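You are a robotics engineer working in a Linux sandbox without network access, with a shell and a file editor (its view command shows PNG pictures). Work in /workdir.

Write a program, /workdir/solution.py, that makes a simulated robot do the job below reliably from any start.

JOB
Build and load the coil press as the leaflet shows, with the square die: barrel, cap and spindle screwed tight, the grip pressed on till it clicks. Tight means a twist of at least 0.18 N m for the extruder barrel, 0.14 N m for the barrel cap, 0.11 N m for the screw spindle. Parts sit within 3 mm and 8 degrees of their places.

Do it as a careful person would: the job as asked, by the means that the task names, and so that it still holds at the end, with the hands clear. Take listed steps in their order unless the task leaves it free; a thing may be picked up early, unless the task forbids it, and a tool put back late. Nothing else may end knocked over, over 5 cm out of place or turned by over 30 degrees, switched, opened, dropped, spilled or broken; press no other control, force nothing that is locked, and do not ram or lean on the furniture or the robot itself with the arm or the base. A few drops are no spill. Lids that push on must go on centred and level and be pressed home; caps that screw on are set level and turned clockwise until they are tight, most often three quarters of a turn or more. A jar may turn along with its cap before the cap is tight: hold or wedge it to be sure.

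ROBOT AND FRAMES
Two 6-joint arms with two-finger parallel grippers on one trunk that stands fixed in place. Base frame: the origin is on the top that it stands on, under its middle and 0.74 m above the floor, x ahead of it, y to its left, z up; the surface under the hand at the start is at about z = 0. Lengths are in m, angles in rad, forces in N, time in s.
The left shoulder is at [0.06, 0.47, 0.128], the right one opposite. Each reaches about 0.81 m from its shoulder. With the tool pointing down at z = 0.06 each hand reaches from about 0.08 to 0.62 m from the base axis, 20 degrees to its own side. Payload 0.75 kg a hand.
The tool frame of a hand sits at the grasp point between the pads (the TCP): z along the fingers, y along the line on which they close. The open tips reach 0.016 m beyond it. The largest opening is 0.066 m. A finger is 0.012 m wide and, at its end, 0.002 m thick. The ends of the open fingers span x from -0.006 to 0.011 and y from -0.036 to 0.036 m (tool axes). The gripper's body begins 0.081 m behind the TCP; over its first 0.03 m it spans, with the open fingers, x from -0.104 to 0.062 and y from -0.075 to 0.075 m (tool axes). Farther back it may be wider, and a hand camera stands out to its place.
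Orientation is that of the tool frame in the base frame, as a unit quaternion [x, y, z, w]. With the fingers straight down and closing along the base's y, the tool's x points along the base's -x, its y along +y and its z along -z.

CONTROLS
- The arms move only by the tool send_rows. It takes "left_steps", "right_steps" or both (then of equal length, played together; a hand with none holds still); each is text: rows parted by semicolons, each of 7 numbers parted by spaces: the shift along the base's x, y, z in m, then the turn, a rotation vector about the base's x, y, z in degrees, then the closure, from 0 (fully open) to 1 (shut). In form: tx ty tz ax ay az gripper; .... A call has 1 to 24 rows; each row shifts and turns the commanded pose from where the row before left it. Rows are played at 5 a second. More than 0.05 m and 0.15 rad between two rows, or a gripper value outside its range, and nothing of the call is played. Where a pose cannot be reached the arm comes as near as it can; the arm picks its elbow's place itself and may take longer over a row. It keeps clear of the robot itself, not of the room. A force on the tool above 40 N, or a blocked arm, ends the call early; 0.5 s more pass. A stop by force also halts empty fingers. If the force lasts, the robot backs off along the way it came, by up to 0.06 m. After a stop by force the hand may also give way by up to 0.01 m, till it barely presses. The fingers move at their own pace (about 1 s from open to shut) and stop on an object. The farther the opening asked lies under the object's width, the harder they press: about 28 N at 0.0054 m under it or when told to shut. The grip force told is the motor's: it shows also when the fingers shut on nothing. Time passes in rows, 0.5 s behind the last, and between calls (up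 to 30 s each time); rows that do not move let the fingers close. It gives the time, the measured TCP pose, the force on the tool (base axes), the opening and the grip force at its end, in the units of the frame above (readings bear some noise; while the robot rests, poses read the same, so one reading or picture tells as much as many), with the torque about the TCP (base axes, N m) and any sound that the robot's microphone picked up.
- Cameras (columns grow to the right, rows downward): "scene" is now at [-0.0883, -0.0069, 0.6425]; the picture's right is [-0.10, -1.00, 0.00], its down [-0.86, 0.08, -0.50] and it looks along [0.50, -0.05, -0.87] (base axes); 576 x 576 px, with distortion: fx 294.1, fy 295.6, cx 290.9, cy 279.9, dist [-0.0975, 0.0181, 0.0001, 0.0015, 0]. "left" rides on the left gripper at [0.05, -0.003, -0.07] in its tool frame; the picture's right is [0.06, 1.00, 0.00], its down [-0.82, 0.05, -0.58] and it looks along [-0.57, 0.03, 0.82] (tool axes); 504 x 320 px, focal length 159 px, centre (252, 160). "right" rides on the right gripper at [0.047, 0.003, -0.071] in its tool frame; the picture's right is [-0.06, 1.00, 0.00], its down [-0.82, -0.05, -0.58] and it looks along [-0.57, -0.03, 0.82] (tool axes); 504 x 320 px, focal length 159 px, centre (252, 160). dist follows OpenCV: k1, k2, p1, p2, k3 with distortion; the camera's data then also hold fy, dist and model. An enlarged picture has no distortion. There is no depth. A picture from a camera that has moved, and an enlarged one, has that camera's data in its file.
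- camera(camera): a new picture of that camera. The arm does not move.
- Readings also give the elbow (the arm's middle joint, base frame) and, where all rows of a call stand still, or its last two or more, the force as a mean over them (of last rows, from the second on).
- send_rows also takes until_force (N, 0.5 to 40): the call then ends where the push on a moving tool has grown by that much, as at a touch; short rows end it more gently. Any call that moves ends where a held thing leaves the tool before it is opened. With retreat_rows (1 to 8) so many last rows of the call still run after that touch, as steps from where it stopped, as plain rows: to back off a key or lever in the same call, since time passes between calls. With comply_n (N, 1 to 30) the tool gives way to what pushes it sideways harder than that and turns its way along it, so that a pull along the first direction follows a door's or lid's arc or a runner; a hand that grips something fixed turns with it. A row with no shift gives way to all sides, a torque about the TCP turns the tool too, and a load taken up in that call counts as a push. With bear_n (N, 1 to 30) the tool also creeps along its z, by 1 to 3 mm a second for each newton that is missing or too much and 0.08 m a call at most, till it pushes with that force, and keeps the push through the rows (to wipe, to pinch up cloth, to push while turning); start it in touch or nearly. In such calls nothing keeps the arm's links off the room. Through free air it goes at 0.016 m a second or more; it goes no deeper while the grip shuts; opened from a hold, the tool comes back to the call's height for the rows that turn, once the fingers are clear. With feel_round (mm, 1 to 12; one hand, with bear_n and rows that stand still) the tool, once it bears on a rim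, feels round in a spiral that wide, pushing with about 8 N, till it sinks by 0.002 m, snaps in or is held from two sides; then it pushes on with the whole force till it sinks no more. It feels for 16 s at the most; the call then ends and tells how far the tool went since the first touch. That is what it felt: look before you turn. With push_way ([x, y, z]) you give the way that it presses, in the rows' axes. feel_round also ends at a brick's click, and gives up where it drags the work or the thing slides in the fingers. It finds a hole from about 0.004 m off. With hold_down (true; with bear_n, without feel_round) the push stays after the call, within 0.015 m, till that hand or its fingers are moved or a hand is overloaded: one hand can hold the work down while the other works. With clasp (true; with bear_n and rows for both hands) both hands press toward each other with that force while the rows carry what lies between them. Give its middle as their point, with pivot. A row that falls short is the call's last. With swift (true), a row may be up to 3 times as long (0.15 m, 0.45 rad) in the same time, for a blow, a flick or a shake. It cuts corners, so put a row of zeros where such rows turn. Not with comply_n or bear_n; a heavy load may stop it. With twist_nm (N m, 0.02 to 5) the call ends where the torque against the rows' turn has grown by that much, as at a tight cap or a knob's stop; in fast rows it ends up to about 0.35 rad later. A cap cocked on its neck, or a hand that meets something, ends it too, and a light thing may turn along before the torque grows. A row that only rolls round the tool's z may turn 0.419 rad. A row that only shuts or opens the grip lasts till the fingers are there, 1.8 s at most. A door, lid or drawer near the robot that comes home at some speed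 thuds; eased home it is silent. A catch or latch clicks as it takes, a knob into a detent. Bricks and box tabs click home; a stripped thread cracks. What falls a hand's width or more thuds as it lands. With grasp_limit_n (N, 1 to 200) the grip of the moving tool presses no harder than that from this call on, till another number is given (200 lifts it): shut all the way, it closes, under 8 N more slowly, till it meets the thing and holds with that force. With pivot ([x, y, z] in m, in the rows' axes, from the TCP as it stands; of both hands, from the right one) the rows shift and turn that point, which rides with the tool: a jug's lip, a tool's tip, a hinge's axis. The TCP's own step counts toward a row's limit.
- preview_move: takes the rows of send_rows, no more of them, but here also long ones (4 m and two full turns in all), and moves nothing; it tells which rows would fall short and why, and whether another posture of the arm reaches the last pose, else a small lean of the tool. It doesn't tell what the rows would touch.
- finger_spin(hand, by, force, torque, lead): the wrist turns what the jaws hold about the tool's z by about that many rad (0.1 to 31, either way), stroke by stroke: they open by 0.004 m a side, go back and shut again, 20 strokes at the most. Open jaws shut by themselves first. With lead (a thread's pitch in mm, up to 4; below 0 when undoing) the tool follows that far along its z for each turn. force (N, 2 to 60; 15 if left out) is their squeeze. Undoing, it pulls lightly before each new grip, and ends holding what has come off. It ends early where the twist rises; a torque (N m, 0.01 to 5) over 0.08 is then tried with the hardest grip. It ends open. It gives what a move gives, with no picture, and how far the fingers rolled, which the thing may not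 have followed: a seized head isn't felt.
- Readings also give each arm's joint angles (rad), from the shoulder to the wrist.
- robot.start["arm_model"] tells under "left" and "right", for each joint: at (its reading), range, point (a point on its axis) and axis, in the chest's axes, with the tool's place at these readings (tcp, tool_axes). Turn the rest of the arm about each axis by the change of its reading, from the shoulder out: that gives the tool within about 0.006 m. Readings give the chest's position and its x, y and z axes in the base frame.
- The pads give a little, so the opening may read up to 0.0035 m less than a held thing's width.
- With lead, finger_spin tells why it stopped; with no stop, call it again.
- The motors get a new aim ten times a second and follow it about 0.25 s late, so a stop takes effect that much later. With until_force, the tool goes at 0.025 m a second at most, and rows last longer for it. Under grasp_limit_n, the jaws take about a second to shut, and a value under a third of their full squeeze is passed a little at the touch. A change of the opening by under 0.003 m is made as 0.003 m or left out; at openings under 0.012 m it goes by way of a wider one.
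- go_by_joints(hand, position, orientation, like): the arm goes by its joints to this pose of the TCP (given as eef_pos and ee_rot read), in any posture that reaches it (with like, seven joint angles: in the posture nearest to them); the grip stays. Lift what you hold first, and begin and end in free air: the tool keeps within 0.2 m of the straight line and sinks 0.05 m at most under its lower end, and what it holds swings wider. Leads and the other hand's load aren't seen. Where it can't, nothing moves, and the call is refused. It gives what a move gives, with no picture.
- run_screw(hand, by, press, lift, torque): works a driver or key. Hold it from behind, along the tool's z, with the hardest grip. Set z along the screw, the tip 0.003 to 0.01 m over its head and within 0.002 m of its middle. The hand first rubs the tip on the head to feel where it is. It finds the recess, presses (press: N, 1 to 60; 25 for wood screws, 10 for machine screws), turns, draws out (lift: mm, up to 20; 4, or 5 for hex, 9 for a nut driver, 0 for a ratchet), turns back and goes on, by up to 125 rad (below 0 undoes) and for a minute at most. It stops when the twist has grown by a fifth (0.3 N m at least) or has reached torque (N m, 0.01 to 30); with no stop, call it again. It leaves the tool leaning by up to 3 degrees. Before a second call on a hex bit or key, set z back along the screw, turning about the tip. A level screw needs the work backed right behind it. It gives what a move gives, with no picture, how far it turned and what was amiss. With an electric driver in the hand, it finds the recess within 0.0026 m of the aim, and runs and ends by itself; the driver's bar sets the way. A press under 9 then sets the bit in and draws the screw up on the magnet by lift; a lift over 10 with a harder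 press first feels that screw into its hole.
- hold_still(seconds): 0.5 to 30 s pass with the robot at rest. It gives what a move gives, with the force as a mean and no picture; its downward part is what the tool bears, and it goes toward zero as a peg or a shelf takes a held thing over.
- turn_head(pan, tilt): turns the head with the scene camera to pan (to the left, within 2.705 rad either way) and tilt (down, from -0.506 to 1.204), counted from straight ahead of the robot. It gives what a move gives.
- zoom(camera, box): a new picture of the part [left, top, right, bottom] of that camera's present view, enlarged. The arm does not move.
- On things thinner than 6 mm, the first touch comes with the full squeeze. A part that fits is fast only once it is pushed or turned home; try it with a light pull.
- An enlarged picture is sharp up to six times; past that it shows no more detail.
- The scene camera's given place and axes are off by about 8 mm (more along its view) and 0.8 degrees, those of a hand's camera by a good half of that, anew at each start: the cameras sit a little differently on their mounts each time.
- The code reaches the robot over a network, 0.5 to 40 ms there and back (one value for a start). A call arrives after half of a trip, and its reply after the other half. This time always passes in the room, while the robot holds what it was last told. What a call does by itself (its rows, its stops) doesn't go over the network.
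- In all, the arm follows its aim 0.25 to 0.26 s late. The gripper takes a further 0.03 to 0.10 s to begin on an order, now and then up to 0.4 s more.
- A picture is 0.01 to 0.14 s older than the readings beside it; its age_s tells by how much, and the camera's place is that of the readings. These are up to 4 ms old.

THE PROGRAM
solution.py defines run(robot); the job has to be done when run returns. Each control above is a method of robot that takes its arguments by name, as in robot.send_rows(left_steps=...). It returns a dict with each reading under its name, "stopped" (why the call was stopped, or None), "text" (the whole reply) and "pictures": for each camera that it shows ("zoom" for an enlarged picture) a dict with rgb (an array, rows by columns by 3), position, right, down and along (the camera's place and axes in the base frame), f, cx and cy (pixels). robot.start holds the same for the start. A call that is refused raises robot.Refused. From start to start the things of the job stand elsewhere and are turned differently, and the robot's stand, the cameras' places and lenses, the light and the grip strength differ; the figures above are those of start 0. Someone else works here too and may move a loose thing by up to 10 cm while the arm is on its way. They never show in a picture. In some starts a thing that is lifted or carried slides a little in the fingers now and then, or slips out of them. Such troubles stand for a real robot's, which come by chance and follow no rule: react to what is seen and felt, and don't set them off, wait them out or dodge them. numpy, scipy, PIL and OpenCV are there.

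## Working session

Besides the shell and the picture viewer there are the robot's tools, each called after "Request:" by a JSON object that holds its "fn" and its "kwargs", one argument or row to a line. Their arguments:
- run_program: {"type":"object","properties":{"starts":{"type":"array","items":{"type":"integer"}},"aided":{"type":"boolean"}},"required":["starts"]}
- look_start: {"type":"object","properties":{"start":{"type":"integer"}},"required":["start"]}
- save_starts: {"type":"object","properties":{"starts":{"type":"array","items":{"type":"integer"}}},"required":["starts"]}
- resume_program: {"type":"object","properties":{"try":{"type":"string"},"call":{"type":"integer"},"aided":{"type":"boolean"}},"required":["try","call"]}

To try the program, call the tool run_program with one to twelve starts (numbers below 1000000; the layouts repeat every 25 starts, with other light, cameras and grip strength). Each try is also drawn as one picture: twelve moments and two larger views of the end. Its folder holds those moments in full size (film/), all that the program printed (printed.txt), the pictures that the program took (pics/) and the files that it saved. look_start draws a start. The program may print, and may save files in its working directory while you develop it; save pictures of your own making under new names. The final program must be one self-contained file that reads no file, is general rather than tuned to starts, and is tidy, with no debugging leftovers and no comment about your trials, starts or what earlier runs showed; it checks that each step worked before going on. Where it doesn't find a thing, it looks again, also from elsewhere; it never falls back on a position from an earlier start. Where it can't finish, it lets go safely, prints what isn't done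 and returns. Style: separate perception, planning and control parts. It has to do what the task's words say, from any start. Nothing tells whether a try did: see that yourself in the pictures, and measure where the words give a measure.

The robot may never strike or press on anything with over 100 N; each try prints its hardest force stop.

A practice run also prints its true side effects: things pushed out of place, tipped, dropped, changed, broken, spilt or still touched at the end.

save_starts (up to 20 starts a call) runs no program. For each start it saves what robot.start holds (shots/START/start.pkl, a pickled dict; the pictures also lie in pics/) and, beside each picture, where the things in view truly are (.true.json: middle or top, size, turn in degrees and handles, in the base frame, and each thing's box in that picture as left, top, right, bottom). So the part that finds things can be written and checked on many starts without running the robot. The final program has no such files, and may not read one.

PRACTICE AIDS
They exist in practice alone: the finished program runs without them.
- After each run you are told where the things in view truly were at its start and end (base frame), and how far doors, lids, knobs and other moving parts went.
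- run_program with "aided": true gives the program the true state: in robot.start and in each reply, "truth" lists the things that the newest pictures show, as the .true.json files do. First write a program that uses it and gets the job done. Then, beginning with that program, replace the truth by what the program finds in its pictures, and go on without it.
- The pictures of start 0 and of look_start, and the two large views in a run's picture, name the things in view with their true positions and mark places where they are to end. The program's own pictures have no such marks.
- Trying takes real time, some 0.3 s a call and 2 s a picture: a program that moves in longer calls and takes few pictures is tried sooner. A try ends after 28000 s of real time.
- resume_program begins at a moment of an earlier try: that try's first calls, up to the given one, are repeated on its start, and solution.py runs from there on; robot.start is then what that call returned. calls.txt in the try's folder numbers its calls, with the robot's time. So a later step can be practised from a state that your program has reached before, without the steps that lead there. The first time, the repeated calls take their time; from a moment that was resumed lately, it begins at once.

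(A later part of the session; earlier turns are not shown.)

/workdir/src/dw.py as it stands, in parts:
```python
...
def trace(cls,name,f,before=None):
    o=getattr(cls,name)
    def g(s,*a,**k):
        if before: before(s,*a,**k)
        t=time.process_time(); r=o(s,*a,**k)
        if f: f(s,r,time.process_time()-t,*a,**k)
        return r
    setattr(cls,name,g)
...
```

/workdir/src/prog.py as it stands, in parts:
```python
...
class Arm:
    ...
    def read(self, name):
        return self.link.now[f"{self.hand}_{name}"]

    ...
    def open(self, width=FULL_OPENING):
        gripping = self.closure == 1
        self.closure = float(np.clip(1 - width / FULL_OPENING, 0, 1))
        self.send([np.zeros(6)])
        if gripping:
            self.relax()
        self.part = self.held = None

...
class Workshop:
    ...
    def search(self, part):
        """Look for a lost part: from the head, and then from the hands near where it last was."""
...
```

```bash
cd /workdir; cat src/p1_models.py | sed -n 1,278p
```

```text
# ======================================================================================
# Part models (mm; origin on the axis at the lower end, z up as built in)
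# ======================================================================================

class Shape:
    """A body of tubes and boxes, with the edges that a picture of it shows.

    tubes: (z0, z1, inner radius, outer radius); boxes: (low corner, high corner);
    circles: (z, radius); ribs: circles that show only from close by;
    flanks: (z0, z1, radius) of outlines; lines: (end, end);
    screen: another shape in the same frame that may hide these edges.
    """

    def __init__(self, tubes=(), boxes=(), circles=(), ribs=(), flanks=(), lines=(), screen=None,
                 shiny=False):
        self.screen, self.shiny = screen, shiny
        self.ribs = np.reshape(ribs, (-1, 2)) / 1000
        self.tubes = np.reshape(tubes, (-1, 4)) / 1000
        self.boxes = np.reshape(boxes, (-1, 2, 3)) / 1000
        self.circles = np.reshape(circles, (-1, 2)) / 1000
        self.flanks = np.reshape(flanks, (-1, 3)) / 1000
        self.lines = np.reshape(lines, (-1, 2, 3)) / 1000

    def contains(self, points, skin=0.0003):
        radius, z = np.hypot(points[..., 0], points[..., 1]), points[..., 2]
        inside = np.zeros(z.shape, bool)
        for z0, z1, inner, outer in self.tubes:
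            inside |= ((z > z0 + skin) & (z < z1 - skin) & (radius < outer - skin)
                       & (radius >= (inner + skin if inner else 0)))
        for low, high in self.boxes:
            inside |= ((points > low + skin) & (points < high - skin)).all(-1)
        return inside | self.screen.contains(points) if self.screen else inside

    def distance(self, points):
        """Signed distance of points from the body, its bores counted as filled."""
        radius, z = np.hypot(points[:, 0], points[:, 1]), points[:, 2]
        excess = [np.column_stack([radius - outer, np.maximum(z0 - z, z - z1)])
                  for z0, z1, _, outer in self.tubes]
        excess += [np.maximum(low - points, points - high) for low, high in self.boxes]
        return np.min([np.linalg.norm(np.maximum(e, 0), axis=1) + np.minimum(e.max(1), 0)
                       for e in excess], axis=0)

    def edges(self, eye, step, close=False):
        """Points and tangents of the edges that can be seen from the point eye."""
        points, tangents, lines = [], [], list(self.lines)
        for z, radius in [*self.circles, *self.ribs] if close else self.circles:
            a = around(max(8, int(2 * np.pi * radius / step)))
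            points.append(np.column_stack([radius * np.cos(a), radius * np.sin(a), z + 0 * a]))
            tangents.append(np.column_stack([-np.sin(a), np.cos(a), 0 * a]))
        for z0, z1, radius in self.flanks:
            spread = np.arccos(radius / max(np.hypot(eye[0], eye[1]), radius))
            for side in (-spread, spread) if spread > 0.2 else ():
                foot = radius * heading(np.arctan2(eye[1], eye[0]) + side)
                lines.append((foot + z0 * Z, foot + z1 * Z))
        for a, b in lines:
            count = max(2, int(norm(b - a) / step))
            points.append(a + np.outer((np.arange(count) + 0.5) / count, b - a))
            tangents.append(np.tile(unit(b - a), (count, 1)))
        points, tangents = np.vstack(points), np.vstack(tangents)
        rays = eye - points
        rays /= np.linalg.norm(rays, axis=1, keepdims=True)
        reach = 0.0008 * 1.16 ** np.arange(34)
        seen = ~self.contains(points[:, None] + rays[:, None] * reach[:, None]).any(1)
        return points[seen], tangents[seen]

    @cached_property
    def hull(self):
        """Points that span the body."""
        points = [outer * heading(a) + z * Z for z0, z1, _, outer in self.tubes
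                  for z in (z0, z1) for a in around(16)]
        points += [(x, y, z) for box in self.boxes
                   for x in box[:, 0] for y in box[:, 1] for z in box[:, 2]]
        return np.array(points)

    @cached_property
    def bounds(self):
        return self.hull.min(0), self.hull.max(0)

    @cached_property
    def core(self):
        """Points well inside the tubes: from any side they show the body's colour."""
        return np.array([(0.65 * outer + 0.35 * inner) * heading(a) + (z0 + k * (z1 - z0)) * Z
                         for z0, z1, inner, outer in self.tubes
                         for k in (0.25, 0.75) for a in around(8, k)])


class Heap:
    """Cloths on the table, as mounds over the covered cells of a grid."""

    def __init__(self, covered, cell):
        covered = covered.astype(np.uint8)
        outside, inside = (cv2.distanceTransform(m, cv2.DIST_L2, 5) for m in (1 - covered, covered))
        self.beyond, self.cell = (outside - inside) * cell, cell
        self.bounds = np.zeros(3), np.array([*np.multiply(covered.shape, cell), 0.065])
        self.give = 0.004       # how deep the hand may brush into them

    def distance(self, points):
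        cells = np.clip((points[:, :2] / self.cell).astype(int), 0, np.subtract(self.beyond.shape, 1))
        beyond = self.beyond[cells[:, 0], cells[:, 1]]
        slope = 0.8 * (points[:, 2] - 0.015) + 0.6 * beyond
        return np.max([beyond, slope, points[:, 2] - self.bounds[1][2]], axis=0) + self.give


def stacked(layers, screens=()):
    """One shape out of (shape, height in m) pairs on a common axis, screened by further ones."""
    def gather(name, upward):
        return 1000 * np.concatenate([getattr(shape, name) + height * np.array(upward)
                                      for shape, height in layers])

    return Shape(gather("tubes", (1, 1, 0, 0)), gather("boxes", Z), gather("circles", (1, 0)),
                 gather("ribs", (1, 0)), gather("flanks", (1, 1, 0)), gather("lines", Z),
                 stacked(screens) if screens else None)


def rectangle(x, y, z):
    corners = [(-x, -y, z), (x, -y, z), (x, y, z), (-x, y, z)]
    return list(zip(corners, corners[1:] + corners[:1]))


def block(x, y, z):
    """An upright box with its origin in the middle of its foot."""
    posts = [((a, b, 0), (a, b, z)) for a in (-x, x) for b in (-y, y)]
    return Shape(boxes=[((-x, -y, 0), (x, y, z))],
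                 lines=rectangle(x, y, 0) + rectangle(x, y, z) + posts)


def slug(height, chamfer, bands=()):
    low, high, face = chamfer, height - chamfer, 16 - chamfer
    return Shape(tubes=[(0, height, 0, face), (low, high, 0, 16)], flanks=[(low, high, 16)],
                 circles=[(0, face), (height, face)] + [(z, 16) for z in (low, high, *bands)])


@dataclass(frozen=True)
class Thread:
    pitch: float            # m
    tight: float            # the twist that counts as tight, N m
    squeeze: float          # a grip that slips only well beyond that twist, N

    @property
    def rise(self):
        return self.pitch / (2 * np.pi)

    @property
    def sought(self):
        """The twist at which turning ends, with a margin over the one that counts as tight."""
        return 1.3 * self.tight


@dataclass(frozen=True, eq=False)
class Part:
    name: str
    colour: str
    shape: Shape
    width: float = 0        # between the fingers when it is held (m, like the next four)
    hold: float = 0         # height of the finger tips on it then
    entry: float = 0        # height over the stand's foot at which its lower end enters
    seat: float = 0         # the same once it is built in
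    sink: float = 0         # how far the hand goes down past the entry
    tip: float = 0          # tilt that leads it in; below 0 if it goes over the part beneath
    squeeze: float = 200    # most that the grip may press, N
    thread: Thread = None
    two_way: bool = False   # either end may be the top

    @property
    def height(self):
        return float(self.shape.bounds[1][2])

    @property
    def stands(self):
        """Whether it rests on its end when loose."""
        return self.height < 0.05

    @property
    def lies(self):
        """Whether it can rest on its side."""
        return self.height > 0.6 * self.width > 0.01

    def middle(self, pose):
        return pose.at(self.height / 2)


STAND = Part("stand", "brass", Shape(
    tubes=[(41, 50, 11.8, 35), (50, 64.9, 11.8, 21.5), (64.9, 68, 19.1, 21.6)],
    boxes=[((-75, -55, 0), (75, 55, 13.5)), ((32, -24.5, 0), (46, 24.5, 49)),
           ((-46, -24.5, 0), (-32, 24.5, 49))],
    circles=[(68, 21.57), (68, 19.13), (64.9, 11.84), (64.9, 19.13), (50, 35), (41, 35),
             (50, 21.4)]))
RING = Part("sealing ring", "red", Shape(
    tubes=[(0, 4.9, 22.3, 28)], circles=[(4.9, 28), (4.9, 22.3), (0, 28), (0, 22.3)]),
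    0.0057, 0.0015, 0.068, 0.050, tip=-0.32, squeeze=20, two_way=True)
SQUARE_HOLE = Shape(tubes=[(0, 9, 0, 18.5)], lines=rectangle(6.42, 6.42, 9))
DIE = Part("square die", "brass", Shape(
    tubes=[(0, 9, 0, 18.5)], circles=[(9, 18.5), (0, 18.5)], lines=rectangle(6.42, 6.42, 9)),
    0.037, 0.004, 0.068, 0.065, 0.005, 0.15, two_way=True)
BARREL = Part("extruder barrel", "steel", Shape(
    tubes=[(0, 23, 21.8, 26.8), (19, 95, 16.7, 21)], flanks=[(0, 23, 27.3), (23, 85, 21)],
    circles=[(0, 26.6), (0, 21.8), (23, 26.9), (94.9, 21), (94.9, 16.7)], shiny=True),
    0.042, 0.040, 0.068, 0.0545, 0.01, -0.14, thread=Thread(0.003, 0.18, 18))
RED_PLUG = Part("terracotta clay plug", "clay", slug(24, 2),
                0.032, 0.012, 0.150, 0.074, 0.011, 0.15, two_way=True)
WHITE_PLUG = Part("white clay plug", "white", slug(24, 2),
                  0.032, 0.012, 0.150, 0.098, 0.011, 0.15, two_way=True)
PISTON = Part("extruder piston", "blue", slug(20, 1.5, (8.3, 11.65)),
              0.032, 0.010, 0.150, 0.122, 0.009, 0.15, two_way=True)
CAP = Part("barrel cap", "brass", Shape(
    tubes=[(0, 22, 6.4, 26.3)], flanks=[(0, 22, 26.7)], circles=[(22, 26.35), (22, 6.4), (0, 26.1)]),
    0.053, 0.0055, 0.150, 0.138, 0.01, -0.14, thread=Thread(0.003, 0.14, 16))
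SPINDLE = Part("screw spindle", "steel", Shape(
    tubes=[(0, 4, 0, 2.4), (3.2, 50, 0, 5.2), (50.4, 63.8, 0, 13.3), (50.2, 78, 0, 4.9)],
    circles=[(0, 2.5), (50.8, 13.1), (63.5, 13.1), (77.9, 4.2)],
    flanks=[(4, 48, 5.5), (51, 63, 14.1), (64, 76.5, 5)],
    ribs=[(z + 3.97 * i, radius) for i in range(11) for z, radius in ((3.2, 5.1), (5.1, 5.87))],
    shiny=True),
    0.028, 0.0505, 0.160, 0.142, 0.01, thread=Thread(0.004, 0.11, 26))
GRIP = Part("black hand grip", "black", Shape(
    tubes=[(2, 18, 0, 27.6), (0, 20, 0, 25.9)], circles=[(20.2, 25.75), (0, 26.2)],
    flanks=[(3, 17, 28.5)]), 0.056, 0.0045, 0.220, 0.2035, 0.016, -0.1)
CHARGE = [RED_PLUG, WHITE_PLUG, PISTON]     # these slide down the barrel
ORDER = [RING, DIE, BARREL, *CHARGE, CAP, SPINDLE, GRIP]

BOARD = Part("ware board", None, block(340, 130, 12))
BLOCK = Part("wooden block", "wood", Shape(
    tubes=[(0, 28, 6, 20)], boxes=[((-20, -20, 0), (20, 20, 28))], circles=[(28, 6.5)],
    lines=1000 * block(20, 20, 28).lines), 0.05)
ROUND_DIE = Part("round die", "steel", Shape(
    tubes=[(0, 9, 0, 18.5)], circles=[(9, 18.5), (0, 18.5), (9, 6.5)]), 0.037)
STRAP_DIE = Part("strap die", "black", Shape(
    tubes=[(0, 9, 0, 18.5)], circles=[(9, 18.5), (0, 18.5)]), 0.037)
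BYSTANDERS = [BLOCK, ROUND_DIE, STRAP_DIE]
RAILS = {part: Part("rails", None, block(26, 26, 8)) for part in (RING, DIE)}
LEAFLET = Part("leaflet", None, Shape(
    boxes=[((-215, -100 + i * 16.5, 0), (215, -72 + i * 16.5, 27 + i * 27)) for i in range(10)]))
LEAFLET_EDGES = Shape(
    boxes=[((-210, -96, 0), (210, 96, 0.1))],
    lines=rectangle(210, 96, 3) + [((-210, 57, 264), (210, 57, 264))]
    + [((x, -96, 3), (x, 57, 264)) for x in (-210, 210)])
SHEET_EDGES = Shape(boxes=1000 * LEAFLET_EDGES.boxes, lines=1000 * LEAFLET_EDGES.lines[[0, 4, 5, 6]])
MAST = Part("camera mast", None, Shape(tubes=[(0, 700, 0, 30), (0, 40, 0, 52)]))

# A finger's cross sections in the tool frame: z, lowest and highest x, and the inner and
# outer y beyond half of the opening.
FINGER = np.array([(16, -1.3, 8.6, 0, 1.8), (8, -4, 10.2, 0.7, 5.3), (-2, -7.5, 12.2, 1.7, 9.7),
                   (-15, -12, 14.9, 3, 15.3), (-30, -17, 17, 4.4, 28),
                   (-45, -22.5, 19, 5.8, 42), (-60, -28, 21, 7, 42)]) / 1000
PINCH = np.array([0.0036, 0, 0.012])    # midway between the pads
TIPS = np.array([(-0.006, 0, 0.016), (0.011, 0, 0.016)])    # what a finger's end touches with


def finger_points(opening, side):
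    return np.array([(x, side * (opening / 2 + y), z) for z, *across in FINGER
                     for x in across[:2] for y in across[2:]])


def finger_outline(opening):
    """The edges of both fingers as the hand's camera sees them."""
    corners = np.array([(8.6, 0.03, 15.97), (-1.26, -0.1, 15.58), (-20.65, 5.38, -40),
                        (8.64, 1.6, 15.97), (14.89, 15.31, -15)]) + 500 * opening * Y
    lines = corners[[(0, 1), (1, 2), (3, 4), (0, 3)],]
    return Shape(boxes=[((0, 0, 0), (0.1, 0.1, 0.1))], lines=[*lines, *lines * [1, -1, 1]])


def ends(part, pose):
    """A part's pose, also seen from its other end if that may be the top."""
    return [pose, pose @ Pose(rot_y(np.pi), part.height * Z)][:1 + part.two_way]


def attitudes(part, middle, count=24):
    """Poses in which a loose part may rest with its middle at a point, lying in so many ways."""
    axes = []
    if part is not SPINDLE:
        axes += [Z] + [unit(Z + 0.45 * heading(a)) for a in around(8) if part in ORDER]
    if part.lies:
        axes += [unit(heading(a) + rise * Z) for a in around(count)[:count // (1 + part.two_way)]
                 for rise in {BARREL: (-0.08,), SPINDLE: (0, 0.2)}.get(part, (0,))]
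    return [Pose(turn_onto(Z, axis) @ rot_z(yaw), middle - axis * part.height / 2)
            for axis in axes for yaw in (around(5) / 4 if len(part.shape.lines) else [0])]
```

```bash
cd /workdir; cat exp/t1.py; cat src/dw.py
```

```text
import glob,re,sys,numpy as np
key=sys.argv[1]; rows=[]
for rd in sorted(sum((glob.glob('/workdir/runs/%s*'%a) for a in sys.argv[2:]),[])):
    L=open(rd+'/trace.txt').read().split('\n')
    for i,l in enumerate(L):
        if 'LEAD' in l and key in l:
            F=[];j=i+1
            while j<len(L) and 'led in' not in L[j] and 'LEAD' not in L[j]:
                m=re.search(r'foot \[(.*?)\] aim \[(.*?)\]',L[j])
                if m: F.append([float(x) for x in (m[1]+' '+m[2]).split()])
                j+=1
            if len(F)<4 or j+3>=len(L): continue
            F=np.array(F); k=-4 if key in('barrel','cap','spindle') else -3
            a=F[k+1,3:5]-F[k,3:5]; a/=np.hypot(*a)+1e-9
            op=re.search(r'on press \[(.*?)\]\((.*?)\)',L[j+2]); ok='rim' not in L[j+3]
            tl=np.degrees(np.arccos(min(1,np.sqrt(1-sum(float(x)**2 for x in op[2].split()[:2]))))) if op else -1
            rows.append((F[k+1,2],'%s l%s z %.1f %.1f %.1f x %.1f %.1f %.1f t%.0f %s'%(rd[-3:],l.split('lean ')[1].split()[0],*F[k:,2][:3],*(F[k:,:2]@a)[:3],tl,'' if ok else 'RIM')))
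R=[r for _,r in sorted(rows)]; h=(len(R)+1)//2
for a,b in zip(R[:h],R[h:]+['']): print('%-58s|%s'%(a,b))
"""Practice wrapper round prog: traces to a file, crops, checkpoints."""
from dv import *
import prog, copyreg, traceback, builtins
S=type('S',(),dict(n=0,crops=0,shop=None,truth={},wall={},t=0.,t0=time.time(),f=None,log=[]))
def say(*a):
    if S.f is None: S.f=open('trace.txt','a',buffering=1)
    builtins.print('#%d t%.0f'%(S.n,S.t),*a,file=S.f)
def pr(*a):
    say('>>',*a); builtins.print('#%d'%S.n,*a)
prog.print=pr
def tdict(r):
    t=r.get('truth')
    if t is None: return {}
    return {x['name']:x for x in (t['things'] if isinstance(t,dict) else t)}
_call=Link.__call__
def call(s,control,**k):
    w=time.time()
    try: r=_call(s,control,**k)
    finally: S.n+=1
    S.wall[control]=S.wall.get(control,np.zeros(3))+[1,time.time()-w,sum(v.count(';')+1 for a,v in k.items() if 'steps' in a)]
    S.t=r.get('t',S.t); S.truth.update(tdict(r)); S.fresh=tdict(r)
    S.log.append((control,k,{a:b for a,b in r.items() if a not in('pictures','truth')}))
    if r.get('stopped'): say('STOP',r['stopped'][:110])
    if control=='send_rows':
        h=[l for l in r['text'].split('\n') if 'heard' in l or 'short' in l]
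        if h: say('TEXT',h)
    return r
Link.__call__=call
STATIC={**{p.name:p for p in vars(prog).values() if isinstance(p,Part)},**{'rails '+k.name:p for k,p in RAILS.items()}}
def getpart(n): return STATIC[n]
def mkpart(d): return Part(**d)
def redpart(p):
    for k,v in STATIC.items():
        if v is p: return getpart,(k,)
    return mkpart,(dict(vars(p)),)
copyreg.pickle(Part,redpart)
def save(w,tag):
    r=w.link.robot; w.link.robot=None; w.calls=S.n
    pickle.dump(w,open('ck_%s.pkl'%tag,'wb')); w.link.robot=r; say('checkpoint',tag,'call',S.n)
def fix(w):
    h=w.cloths.shape; h.bounds[1][2]=.065; h.give=getattr(h,'give',.004); w.laid_down=getattr(w,"laid_down",[]); w.world.mishaps=getattr(w.world,"mishaps",[]); [setattr(a,"cast",getattr(a,"cast",np.zeros(2))) for a in w.arms]
def load(robot,path):
    w=pickle.load(open(path,'rb')); w.link.robot=robot; S.n=w.calls; S.shop=w; fix(w); return w
def trace(cls,name,f,before=None):
    o=getattr(cls,name)
    def g(s,*a,**k):
        if before: before(s,*a,**k)
        t=time.process_time(); r=o(s,*a,**k)
        if f: f(s,r,time.process_time()-t,*a,**k)
        return r
    setattr(cls,name,g)
def mm(p): return '[%s]'%' '.join('%.1f'%(1000*v) for v in p)
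def pp(P): return mm(P.p)+'(%.2f %.2f %.2f)'%tuple(P.axis)
def tr(name):
    t=getattr(S,'fresh',{}).get(name)
    if not t: return ''
    s=S.truth.get('extruder stand'); 
    rel=np.array(t['centre'])-[*s['centre'][:2],s['foot_top_z'][0]] if s and 'foot_top_z' in s else np.array(t['centre'])
    return 'TRUE mid-stand %s y%.0f t%.0f'%(mm(rel),t['yaw'],t['tilt'])
def keep(im,txt):
    os.makedirs('c',exist_ok=True)
    if im.shape[1]<504: im=cv2.copyMakeBorder(im,0,0,0,504-im.shape[1],0)
    cv2.putText(im,'%d #%d %s'%(S.crops,S.n,txt),(3,13),0,0.45,(0,255,255),1,cv2.LINE_AA); cv2.imwrite('c/%03d.jpg'%S.crops,im); S.crops+=1
_look=Arm.look
def look(s,*a,**k):
    S.view=_look(s,*a,**k); return S.view
Arm.look=look
def on_sight(s,r,t,arm,part,guesses,radius,shape=None,doubt=None):
    v=S.view; shape=shape or part.shape
    os.makedirs('v',exist_ok=True)
    pickle.dump(dict(jpg=cv2.imencode('.png',v.rgb)[1],f=v.f,centre=v.centre,pose=v.pose,free=np.packbits(v.free),part=part,guesses=guesses,radius=radius,shape=shape,doubt=doubt,result=r),open('v/%03d.pkl'%S.crops,'wb'))
    st=s.world.places[STAND]
    say(' c%d'%S.crops,arm.hand[0],part.name[-12:],pp(r.pose),'e%.2f c%.2f s%.2f'%(r.edges,r.colour,r.score),'d',mm(part.middle(r.pose)-part.middle(guesses[0])),'%.1fs'%t,
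        *(('mid-stand',mm(part.middle(r.pose)-st.p),tr(part.name)) if tr(part.name) else ()))
    keep(draw(v,shape,r.pose,k=320/v.rgb.shape[0]),'%s e%.2f c%.2f s%.2f'%(part.name,r.edges,r.colour,r.score))
trace(Workshop,'sight',on_sight)
def on_survey(s,r,t):
    for p,P in s.world.places.items():
        if p.name not in('cloths','camera mast','rails'): say('  place',p.name,pp(P),'yaw %.0f'%np.degrees(P.yaw))
    say('survey %.1fs'%t); v=S.table; im=v.rgb[:,:,::-1].copy(); im[v.free==0]=im[v.free==0]*.7
    for p,P in s.world.places.items():
        if p in ORDER+BYSTANDERS+[STAND,BOARD]: draw(v,p.shape,P,im,1)
    cv2.imwrite('survey%d.jpg'%S.n,im)
trace(Workshop,'survey',on_survey)
_over=prog.overhead
def over(*a,**k):
    S.table=_over(*a,**k); return S.table
prog.overhead=over
trace(Workshop,'calibrate',lambda s,r,t,arm: say('calibrated',arm.hand,np.degrees(arm.offsets),mm(arm.shift)))
trace(Workshop,'pick',lambda s,r,t,arm,part,c: say('picked held',pp(arm.held),'op',arm.opening) if r else say('lies otherwise'),
      lambda s,arm,part,c: say('PICK',arm.hand[0],part.name,'cost %.1f lean %.0f tool'%(c.cost,np.degrees(np.arcsin(-c.grasp.R[2,0]))),np.round((c.source@c.grasp).axis,2),'->',pp(c.target)))
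trace(Workshop,'check_load',lambda s,r,t,arm: say('held',pp(arm.held),'op',arm.opening))
trace(Workshop,'lay_down',None,lambda s,arm,c: say('LAY',arm.hand[0],arm.part.name,pp(c.target)))
trace(Workshop,'search',None,lambda s,part: say('SEARCH',part.name))
trace(Workshop,'set_up',lambda s,r,t,pan: save(s,'setup'))
trace(Arm,'shut',lambda s,r,t,n: say('shut',n,'op %.1f F %.0f'%(s.opening*1000,s.read('finger_force'))) if not S.quiet else 0)
S.quiet=False
def on_follow(s,r,t,path,*a,**k):
    if S.lead and s.part:
        st=S.shop.world.places[STAND]; say('    foot',mm(s.load.p-st.p),'aim',mm((s.chain.forward(path[-1])@s.held).p-st.p),'tilt %.2f'%angle_between(s.load.axis,Z),'F',np.round(s.read('wrist_force')).astype(int))
S.lead=False
trace(Arm,'follow',on_follow)
def on_lead(s,r,t,arm,part,level,trim): say('led in',r,mm(arm.load.p-s.stand.p),'tilt %.2f'%angle_between(arm.load.axis,Z),'F',np.round(arm.read('wrist_force')),'op %.1f'%(arm.opening*1000))
trace(Job,'lead_in',on_lead,lambda s,arm,part,level,trim: say('LEAD',arm.hand[0],part.name,'lean %.0f'%np.degrees(angle_between(level.axis,-Z)),'stretch %.2f'%arm.chain.stretch(level),mm(trim)))
trace(Job,'lead_in',lambda *a: setattr(S,'lead',False),lambda *a: setattr(S,'lead',True))
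trace(Job,'hook_on',lambda s,r,t,arm,level,trim: on_lead(s,r,t,arm,RING,level,trim),lambda s,arm,level,trim: say('HOOK',arm.hand[0],'lean %.0f'%np.degrees(angle_between(level.axis,-Z)),'ahead',np.round(unit((level(PINCH)-level(arm.held.p))*[1,1,0]),2),mm(trim)))
trace(Job,'hook_on',lambda *a: setattr(S,'lead',False),lambda *a: setattr(S,'lead',True))
trace(Workshop,'calibrate_by',lambda s,r,t,arm,part,ch: say('by',part.name,r))
trace(Job,'inspect',lambda s,r,t,arm,part,*a,**k: say('  on press',pp(r.pose),'yaw %.0f'%np.degrees(r.pose.yaw)))
def b_stroke(*a): S.quiet=True
def on_stroke(s,r,t,arm,part,start,angle,vig):
    S.quiet=False; L=S.log[-3][2]
    say('stroke %.0f deg v%d Mz %.2f'%(np.degrees(angle),vig,L[arm.hand+'_moment'][2]),'op %.1f F%.0f'%(L[arm.hand+'_opening']*1000,L[arm.hand+'_finger_force']),'TWIST' if r else '')
trace(Job,'stroke',on_stroke,b_stroke)
trace(Arm,'bear_down',lambda s,r,t: setattr(S,'lead',False),lambda s: setattr(S,'lead',True))
trace(Job,'install',None,lambda s,part: (save(s.shop,str(ORDER.index(part))),say('=====',part.name,'wall %.0f'%(time.time()-S.t0))))
trace(Planner,'delivery',lambda s,r,t,part,src: say('  delivery',s.arm.hand[0],'cost %.1f %.1fs'%(r.cost,t)) if not S.quiet else 0)
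_f=prog.ferrying
def ferry2(*a):
    t=time.process_time(); S.quiet=True; r=_f(*a); S.quiet=False; say('  ferry',a[2].hand,'%.1f s cost %.1f'%(time.process_time()-t,r.cost)); return r
prog.ferrying=ferry2
trace(Workshop,'__init__',lambda s,r,t,robot: setattr(S,'shop',s))
def guarded(f):
    try: f()
    except Exception:
        say(traceback.format_exc()); builtins.print(traceback.format_exc()[-900:])
    finally:
        say('end wall %.0f cpu %.0f'%(time.time()-S.t0,time.process_time()),S.wall); pickle.dump(({},S.log),open('log.pkl','wb'))
def full(robot): guarded(lambda: prog.run(robot))
def resume(robot,path,upto=9):
    def go():
        w=load(robot,path); keep_all=list(ORDER); job=Job(w)
        try:
            for part in ORDER[len(w.world.built):upto]:
                job.install(part); w.world.built.append(part); w.world.move_press(job.stand); pr('The',part.name,'is in place.')
        except Trouble as e: pr('Stopped',e)
        save(w,'end')
        if upto==9: retreat(w)
    guarded(go)
```

```bash
cd /workdir; cat > exp/t2.py <<'E'
import glob,re,sys,numpy as np
for rd in sorted(sum((glob.glob('/workdir/runs/%s*'%a) for a in sys.argv[1:]),[])):
    try: L=open(rd+'/trace.txt').read().split('\n')
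    except: continue
    for i,l in enumerate(L):
        if 'LEAD' in l and 'spindle' in l:
            j=i+1
            while j<len(L) and 'led in' not in L[j]: j+=1
            if j+3>=len(L): continue
            led=re.search(r'led in (\S+) (\[.*?\]) tilt (\S+) F (\[.*?\])',L[j])
            T=re.search(r'TRUE mid-stand (\[.*?\]) y\S+ t(\d+)',L[j+1]); e=re.search(r' e(\S+)',L[j+1]); op=re.search(r'on press (\[.*?\])(\(.*?\))',L[j+2])
            print(rd[-12:].replace('_start',' '),'l'+l.split('lean ')[1].split()[0],'%.2f'%float(led[1]),led[2],'seen',op[1] if op else '',op[2] if op else '','e'+e[1],'T',T[1] if T else '',T[2] if T else '','RIM' if 'rim' in L[j+3] else '')
E
python exp/t2.py 05 06 | sed 's/-0\.00/0/g; s/0\.00/0/g; s/1\.00/1/g; s/\.0\b//g' | tail -75
```

```text
Traceback (most recent call last):
  File "/workdir/exp/t2.py", line 12, in <module>
    print(rd[-12:].replace('_start',' '),'l'+l.split('lean ')[1].split()[0],'%.2f'%float(led[1]),led[2],'seen',op[1] if op else '',op[2] if op else '','e'+e[1],'T',T[1] if T else '',T[2] if T else '','RIM' if 'rim' in L[j+3] else '')
                                                                                         ~~~^^^
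TypeError: 'NoneType' object is not subscriptable
```

```bash
cd /workdir; sed -i "s/            T=re.search/            if not led: continue\n            T=re.search/" exp/t2.py; python exp/t2.py 05 06 | sed 's/-0\.00/0/g; s/0\.00/0/g; s/1\.00/1/g; s/\.0\b//g' | tail -70
```

```text
053 177 l47 1 [-1.3 -1.2 154] seen [-1.5 1.9 153.9] (0 0 1) e0.70 T [0 1 193] 0 
053 182 l57 1 [-1.5 0.4 151.6] seen [-0.6 2.5 151.2] (0.01 -0.03 1) e0.72 T [0 0 192] 0 
053 184 l56 1 [-0.7 0.2 154.5] seen [-0.6 0.9 154.3] (0.01 0 1) e0.78 T [0 0 192] 0 
053 190 l61 1 [-0.1 -2 152.9] seen [0.1 1.3 152.2] (-0.02 0.02 1) e0.69 T [4 -1 194] 1 
053 194 l73 1 [1.1 0.8 153] seen [1.3 -0.7 153] (-0.01 -0.01 1) e0.69 T [0 0 193] 0 
053 197 l54 1 [-0.5 0.1 152.5] seen [-0.5 1.5 152.7] (0 0.01 1) e0.74 T [1 0 192] 0 
054 167 l66 0 [0.9 -2.8 157.4] seen [2.5 -2.4 157.8] (-0.06 0.07 1) e0.71 T [0 -1 199] 5 
054 167 l71 1 [-2 -1.5 149.7] seen [0.6 1.9 149.7] (-0.01 0 1) e0.71 T [0 0 192] 0 
054 179 l72 0.50 [5.2 3.3 151.6] seen [3.9 -3.1 151.7] (0 -0.01 1) e0.75 T [0 0 193] 0 
054 180 l69 1 [0.3 -0.8 150.1] seen [0.8 1.3 153] (0.02 0 1) e0.76 T [0 0 192] 0 
054 181 l60 1 [-2.3 3.3 153.8] seen [1.7 2.7 153] (0.01 -0.03 1) e0.75 T [0 0 192] 0 
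054 185 l71 0.50 [3.4 4.9 149.6] seen [-0.5 -4.7 149.5] (0 0 1) e0.75 T [0 0 193] 0 
054 188 l52 1 [-0.2 -0.6 152.9] seen [-0.8 -0.1 152.8] (0 0 1) e0.77 T [0 0 192] 0 
054 211 l52 1 [-0.8 -0.5 152.4] seen [-0.6 1.3 152.1] (0 0 1) e0.71 T [0 0 192] 0 
054 212 l60 1 [-0.3 1.1 152.2] seen [0.5 -0.1 151.9] (-0.01 0.02 1) e0.73 T [0 0 192] 0 
054 216 l49 1 [-0.6 1 151.7] seen [0.3 0.8 151.4] (0 0 1) e0.78 T [0 0 192] 0 
054 218 l55 1 [-0.5 -0.9 152] seen [-1.2 0.8 151.5] (0 0 1) e0.73 T [0 0 192] 0 
054 220 l57 1 [-0.7 0 152.3] seen [-0.5 0.8 152] (0 0 1) e0.74 T [0 0 192] 0 
054 221 l52 1 [-0.9 -0.5 152.4] seen [-0.7 0.5 152.3] (0 0.01 1) e0.75 T [0 0 192] 0 
055 223 l45 1 [-0.5 0 151.3] seen [-0.4 1.9 151.4] (0 0 1) e0.68 T [0 0 192] 0 
055 224 l55 1 [-2.2 2 151.6] seen [1.2 2.1 152] (0 0 1) e0.74 T [0 0 192] 0 
055 227 l55 1 [-1.7 -0.3 152.8] seen [-1 1.1 151.6] (0.02 -0.03 1) e0.73 T [0 0 192] 0 
055 229 l72 0.50 [8.3 4.9 154.9] seen [5.5 -6.4 155.2] (-0.03 -0.02 1) e0.68 T [0 0 192] 0 RIM
055 230 l56 1 [-1.1 0.9 152.2] seen [0.7 0.7 151.8] (-0.01 0.01 1) e0.79 T [0 0 192] 0 
055 233 l41 1 [-0.8 0.9 152.5] seen [-0.4 1.2 152.2] (0.01 -0.01 1) e0.71 T [0 0 192] 0 
055 235 l72 0.50 [7.4 5.7 150.6] seen [-2.5 -9.3 150.3] (-0.02 0.02 1) e0.73 T [-1 -2 193] 1 RIM
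055 235 l72 0.50 [3.5 5.3 153.7] seen [1 -5.3 153.9] (-0.01 -0.01 1) e0.74 T [0 0 193] 0 
055 238 l46 1 [-1.4 0.8 151.7] seen [-0.8 1.8 151.3] (0.01 0 1) e0.73 T [0 0 192] 0 
055 239 l60 1 [-1.1 1.6 151.8] seen [1.2 0.6 151.5] (0 0.01 1) e0.75 T [1 0 192] 0 
055 240 l59 1 [0.5 2 152.8] seen [0.5 -1.2 152.5] (0 -0.01 1) e0.79 T [4 0 194] 1 
055 242 l59 1 [2 2.8 154.6] seen [0.2 -0.8 155.3] (0 0.01 1) e0.68 T [0 0 192] 0 
060 244 l69 1 [0.9 -1.9 160.4] seen [0.7 -1.5 160] (-0.03 0.06 1) e0.66 T [-2 -1 199] 4 RIM
060 244 l74 1 [1.5 -0.6 153.6] seen [-0.7 0.1 153.8] (0.02 -0.01 1) e0.71 T [0 0 193] 0 
060 301 l51 1 [-2.4 0.8 152.1] seen [0.4 2.3 151.7] (0 0 1) e0.76 T [0 0 192] 0 
060 324 l57 1 [-2.3 2.6 151.7] seen [1.2 2.9 151.6] (0.01 -0.01 1) e0.79 T [0 0 192] 0 
060 326 l56 1 [0.3 1.1 153.2] seen [1 -0.4 152.9] (-0.01 0.01 1) e0.73 T [0 0 192] 0 
060 335 l72 0.50 [1.7 1.3 152.2] seen [0.2 -1.3 151.7] (-0.01 0 1) e0.73 T [0 0 193] 0 
060 337 l59 1 [-1.6 1.6 152.3] seen [0.7 0.6 151.5] (0.01 -0.01 1) e0.68 T [1 0 192] 0 
060 342 l51 1 [0.2 0.7 152.8] seen [0.8 -0.1 152.7] (0 0.01 1) e0.72 T [0 0 192] 0 
060 356 l73 0.50 [5.3 5.9 149.7] seen [7.3 -3.4 149.7] (-0.01 -0.01 1) e0.72 T [0 0 193] 0 
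060 365 l63 1 [-0.1 -1.3 151.8] seen [-0.5 2 151.7] (0.03 -0.03 1) e0.69 T [4 -1 194] 1 
063 309 l39 1 [-1.7 1.5 152.7] seen [1 1.9 152.7] (0 0 1) e0.73 T [0 0 192] 0 
063 339 l59 1 [-1.2 2.6 152.9] seen [1.2 0.8 152.6] (0 0 1) e0.77 T [0 0 192] 0 
063 358 l39 1 [0.3 0.5 152.1] seen [-0.3 0.6 152.9] (0 0 1) e0.69 T [0 0 192] 0 
063 400 l56 1 [1.4 -0.3 159.9] seen [-1.5 2.3 159.8] (0.01 -0.05 1) e0.74 T [0 -2 199] 3 RIM
063 400 l55 1 [-0.4 1.9 153.6] seen [1 0.8 153.4] (0 0 1) e0.72 T [0 0 193] 0 
063 403 l72 0.50 [2.7 1.8 156.3] seen [1.7 -1.5 160.1] (-0.01 0 1) e0.62 T [0 0 193] 0 RIM
063 403 l62 0.50 [3 1.5 156.8] seen [1 -2.4 156.6] (0 0 1) e0.69 T [2 0 193] 1 RIM
063 403 l45 1 [0.9 1.6 153.5] seen [1.5 1.2 153.4] (0 -0.02 1) e0.75 T [0 0 192] 0 
063 407 l56 1 [-0.7 0.5 152.9] seen [-0.1 1 152.3] (0.01 -0.01 1) e0.76 T [0 0 192] 0 
063 411 l52 1 [-1.3 1.4 152.7] seen [1.1 2 152.8] (0 0 1) e0.69 T [0 0 192] 0 
063 416 l49 1 [-0.7 0.6 152.5] seen [-0 1.1 152.3] (-0.01 0.01 1) e0.74 T [0 0 192] 0 
063 418 l55 1 [-1.5 1.5 152.9] seen [1.1 0.4 152] (0 -0.01 1) e0.73 T [0 0 192] 0 
063 420 l46 1 [-0.4 0.4 152.5] seen [-0.3 1.6 152.5] (0.01 0 1) e0.71 T [0 0 192] 0 
063 421 l56 1 [-0.6 0.1 153.7] seen [-0.7 1.1 153.2] (0 -0.01 1) e0.73 T [0 0 192] 0 
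063 422 l55 1 [-0.7 0.4 152.7] seen [-0.6 1.4 152.4] (0 -0.01 1) e0.71 T [1 0 192] 0 
```

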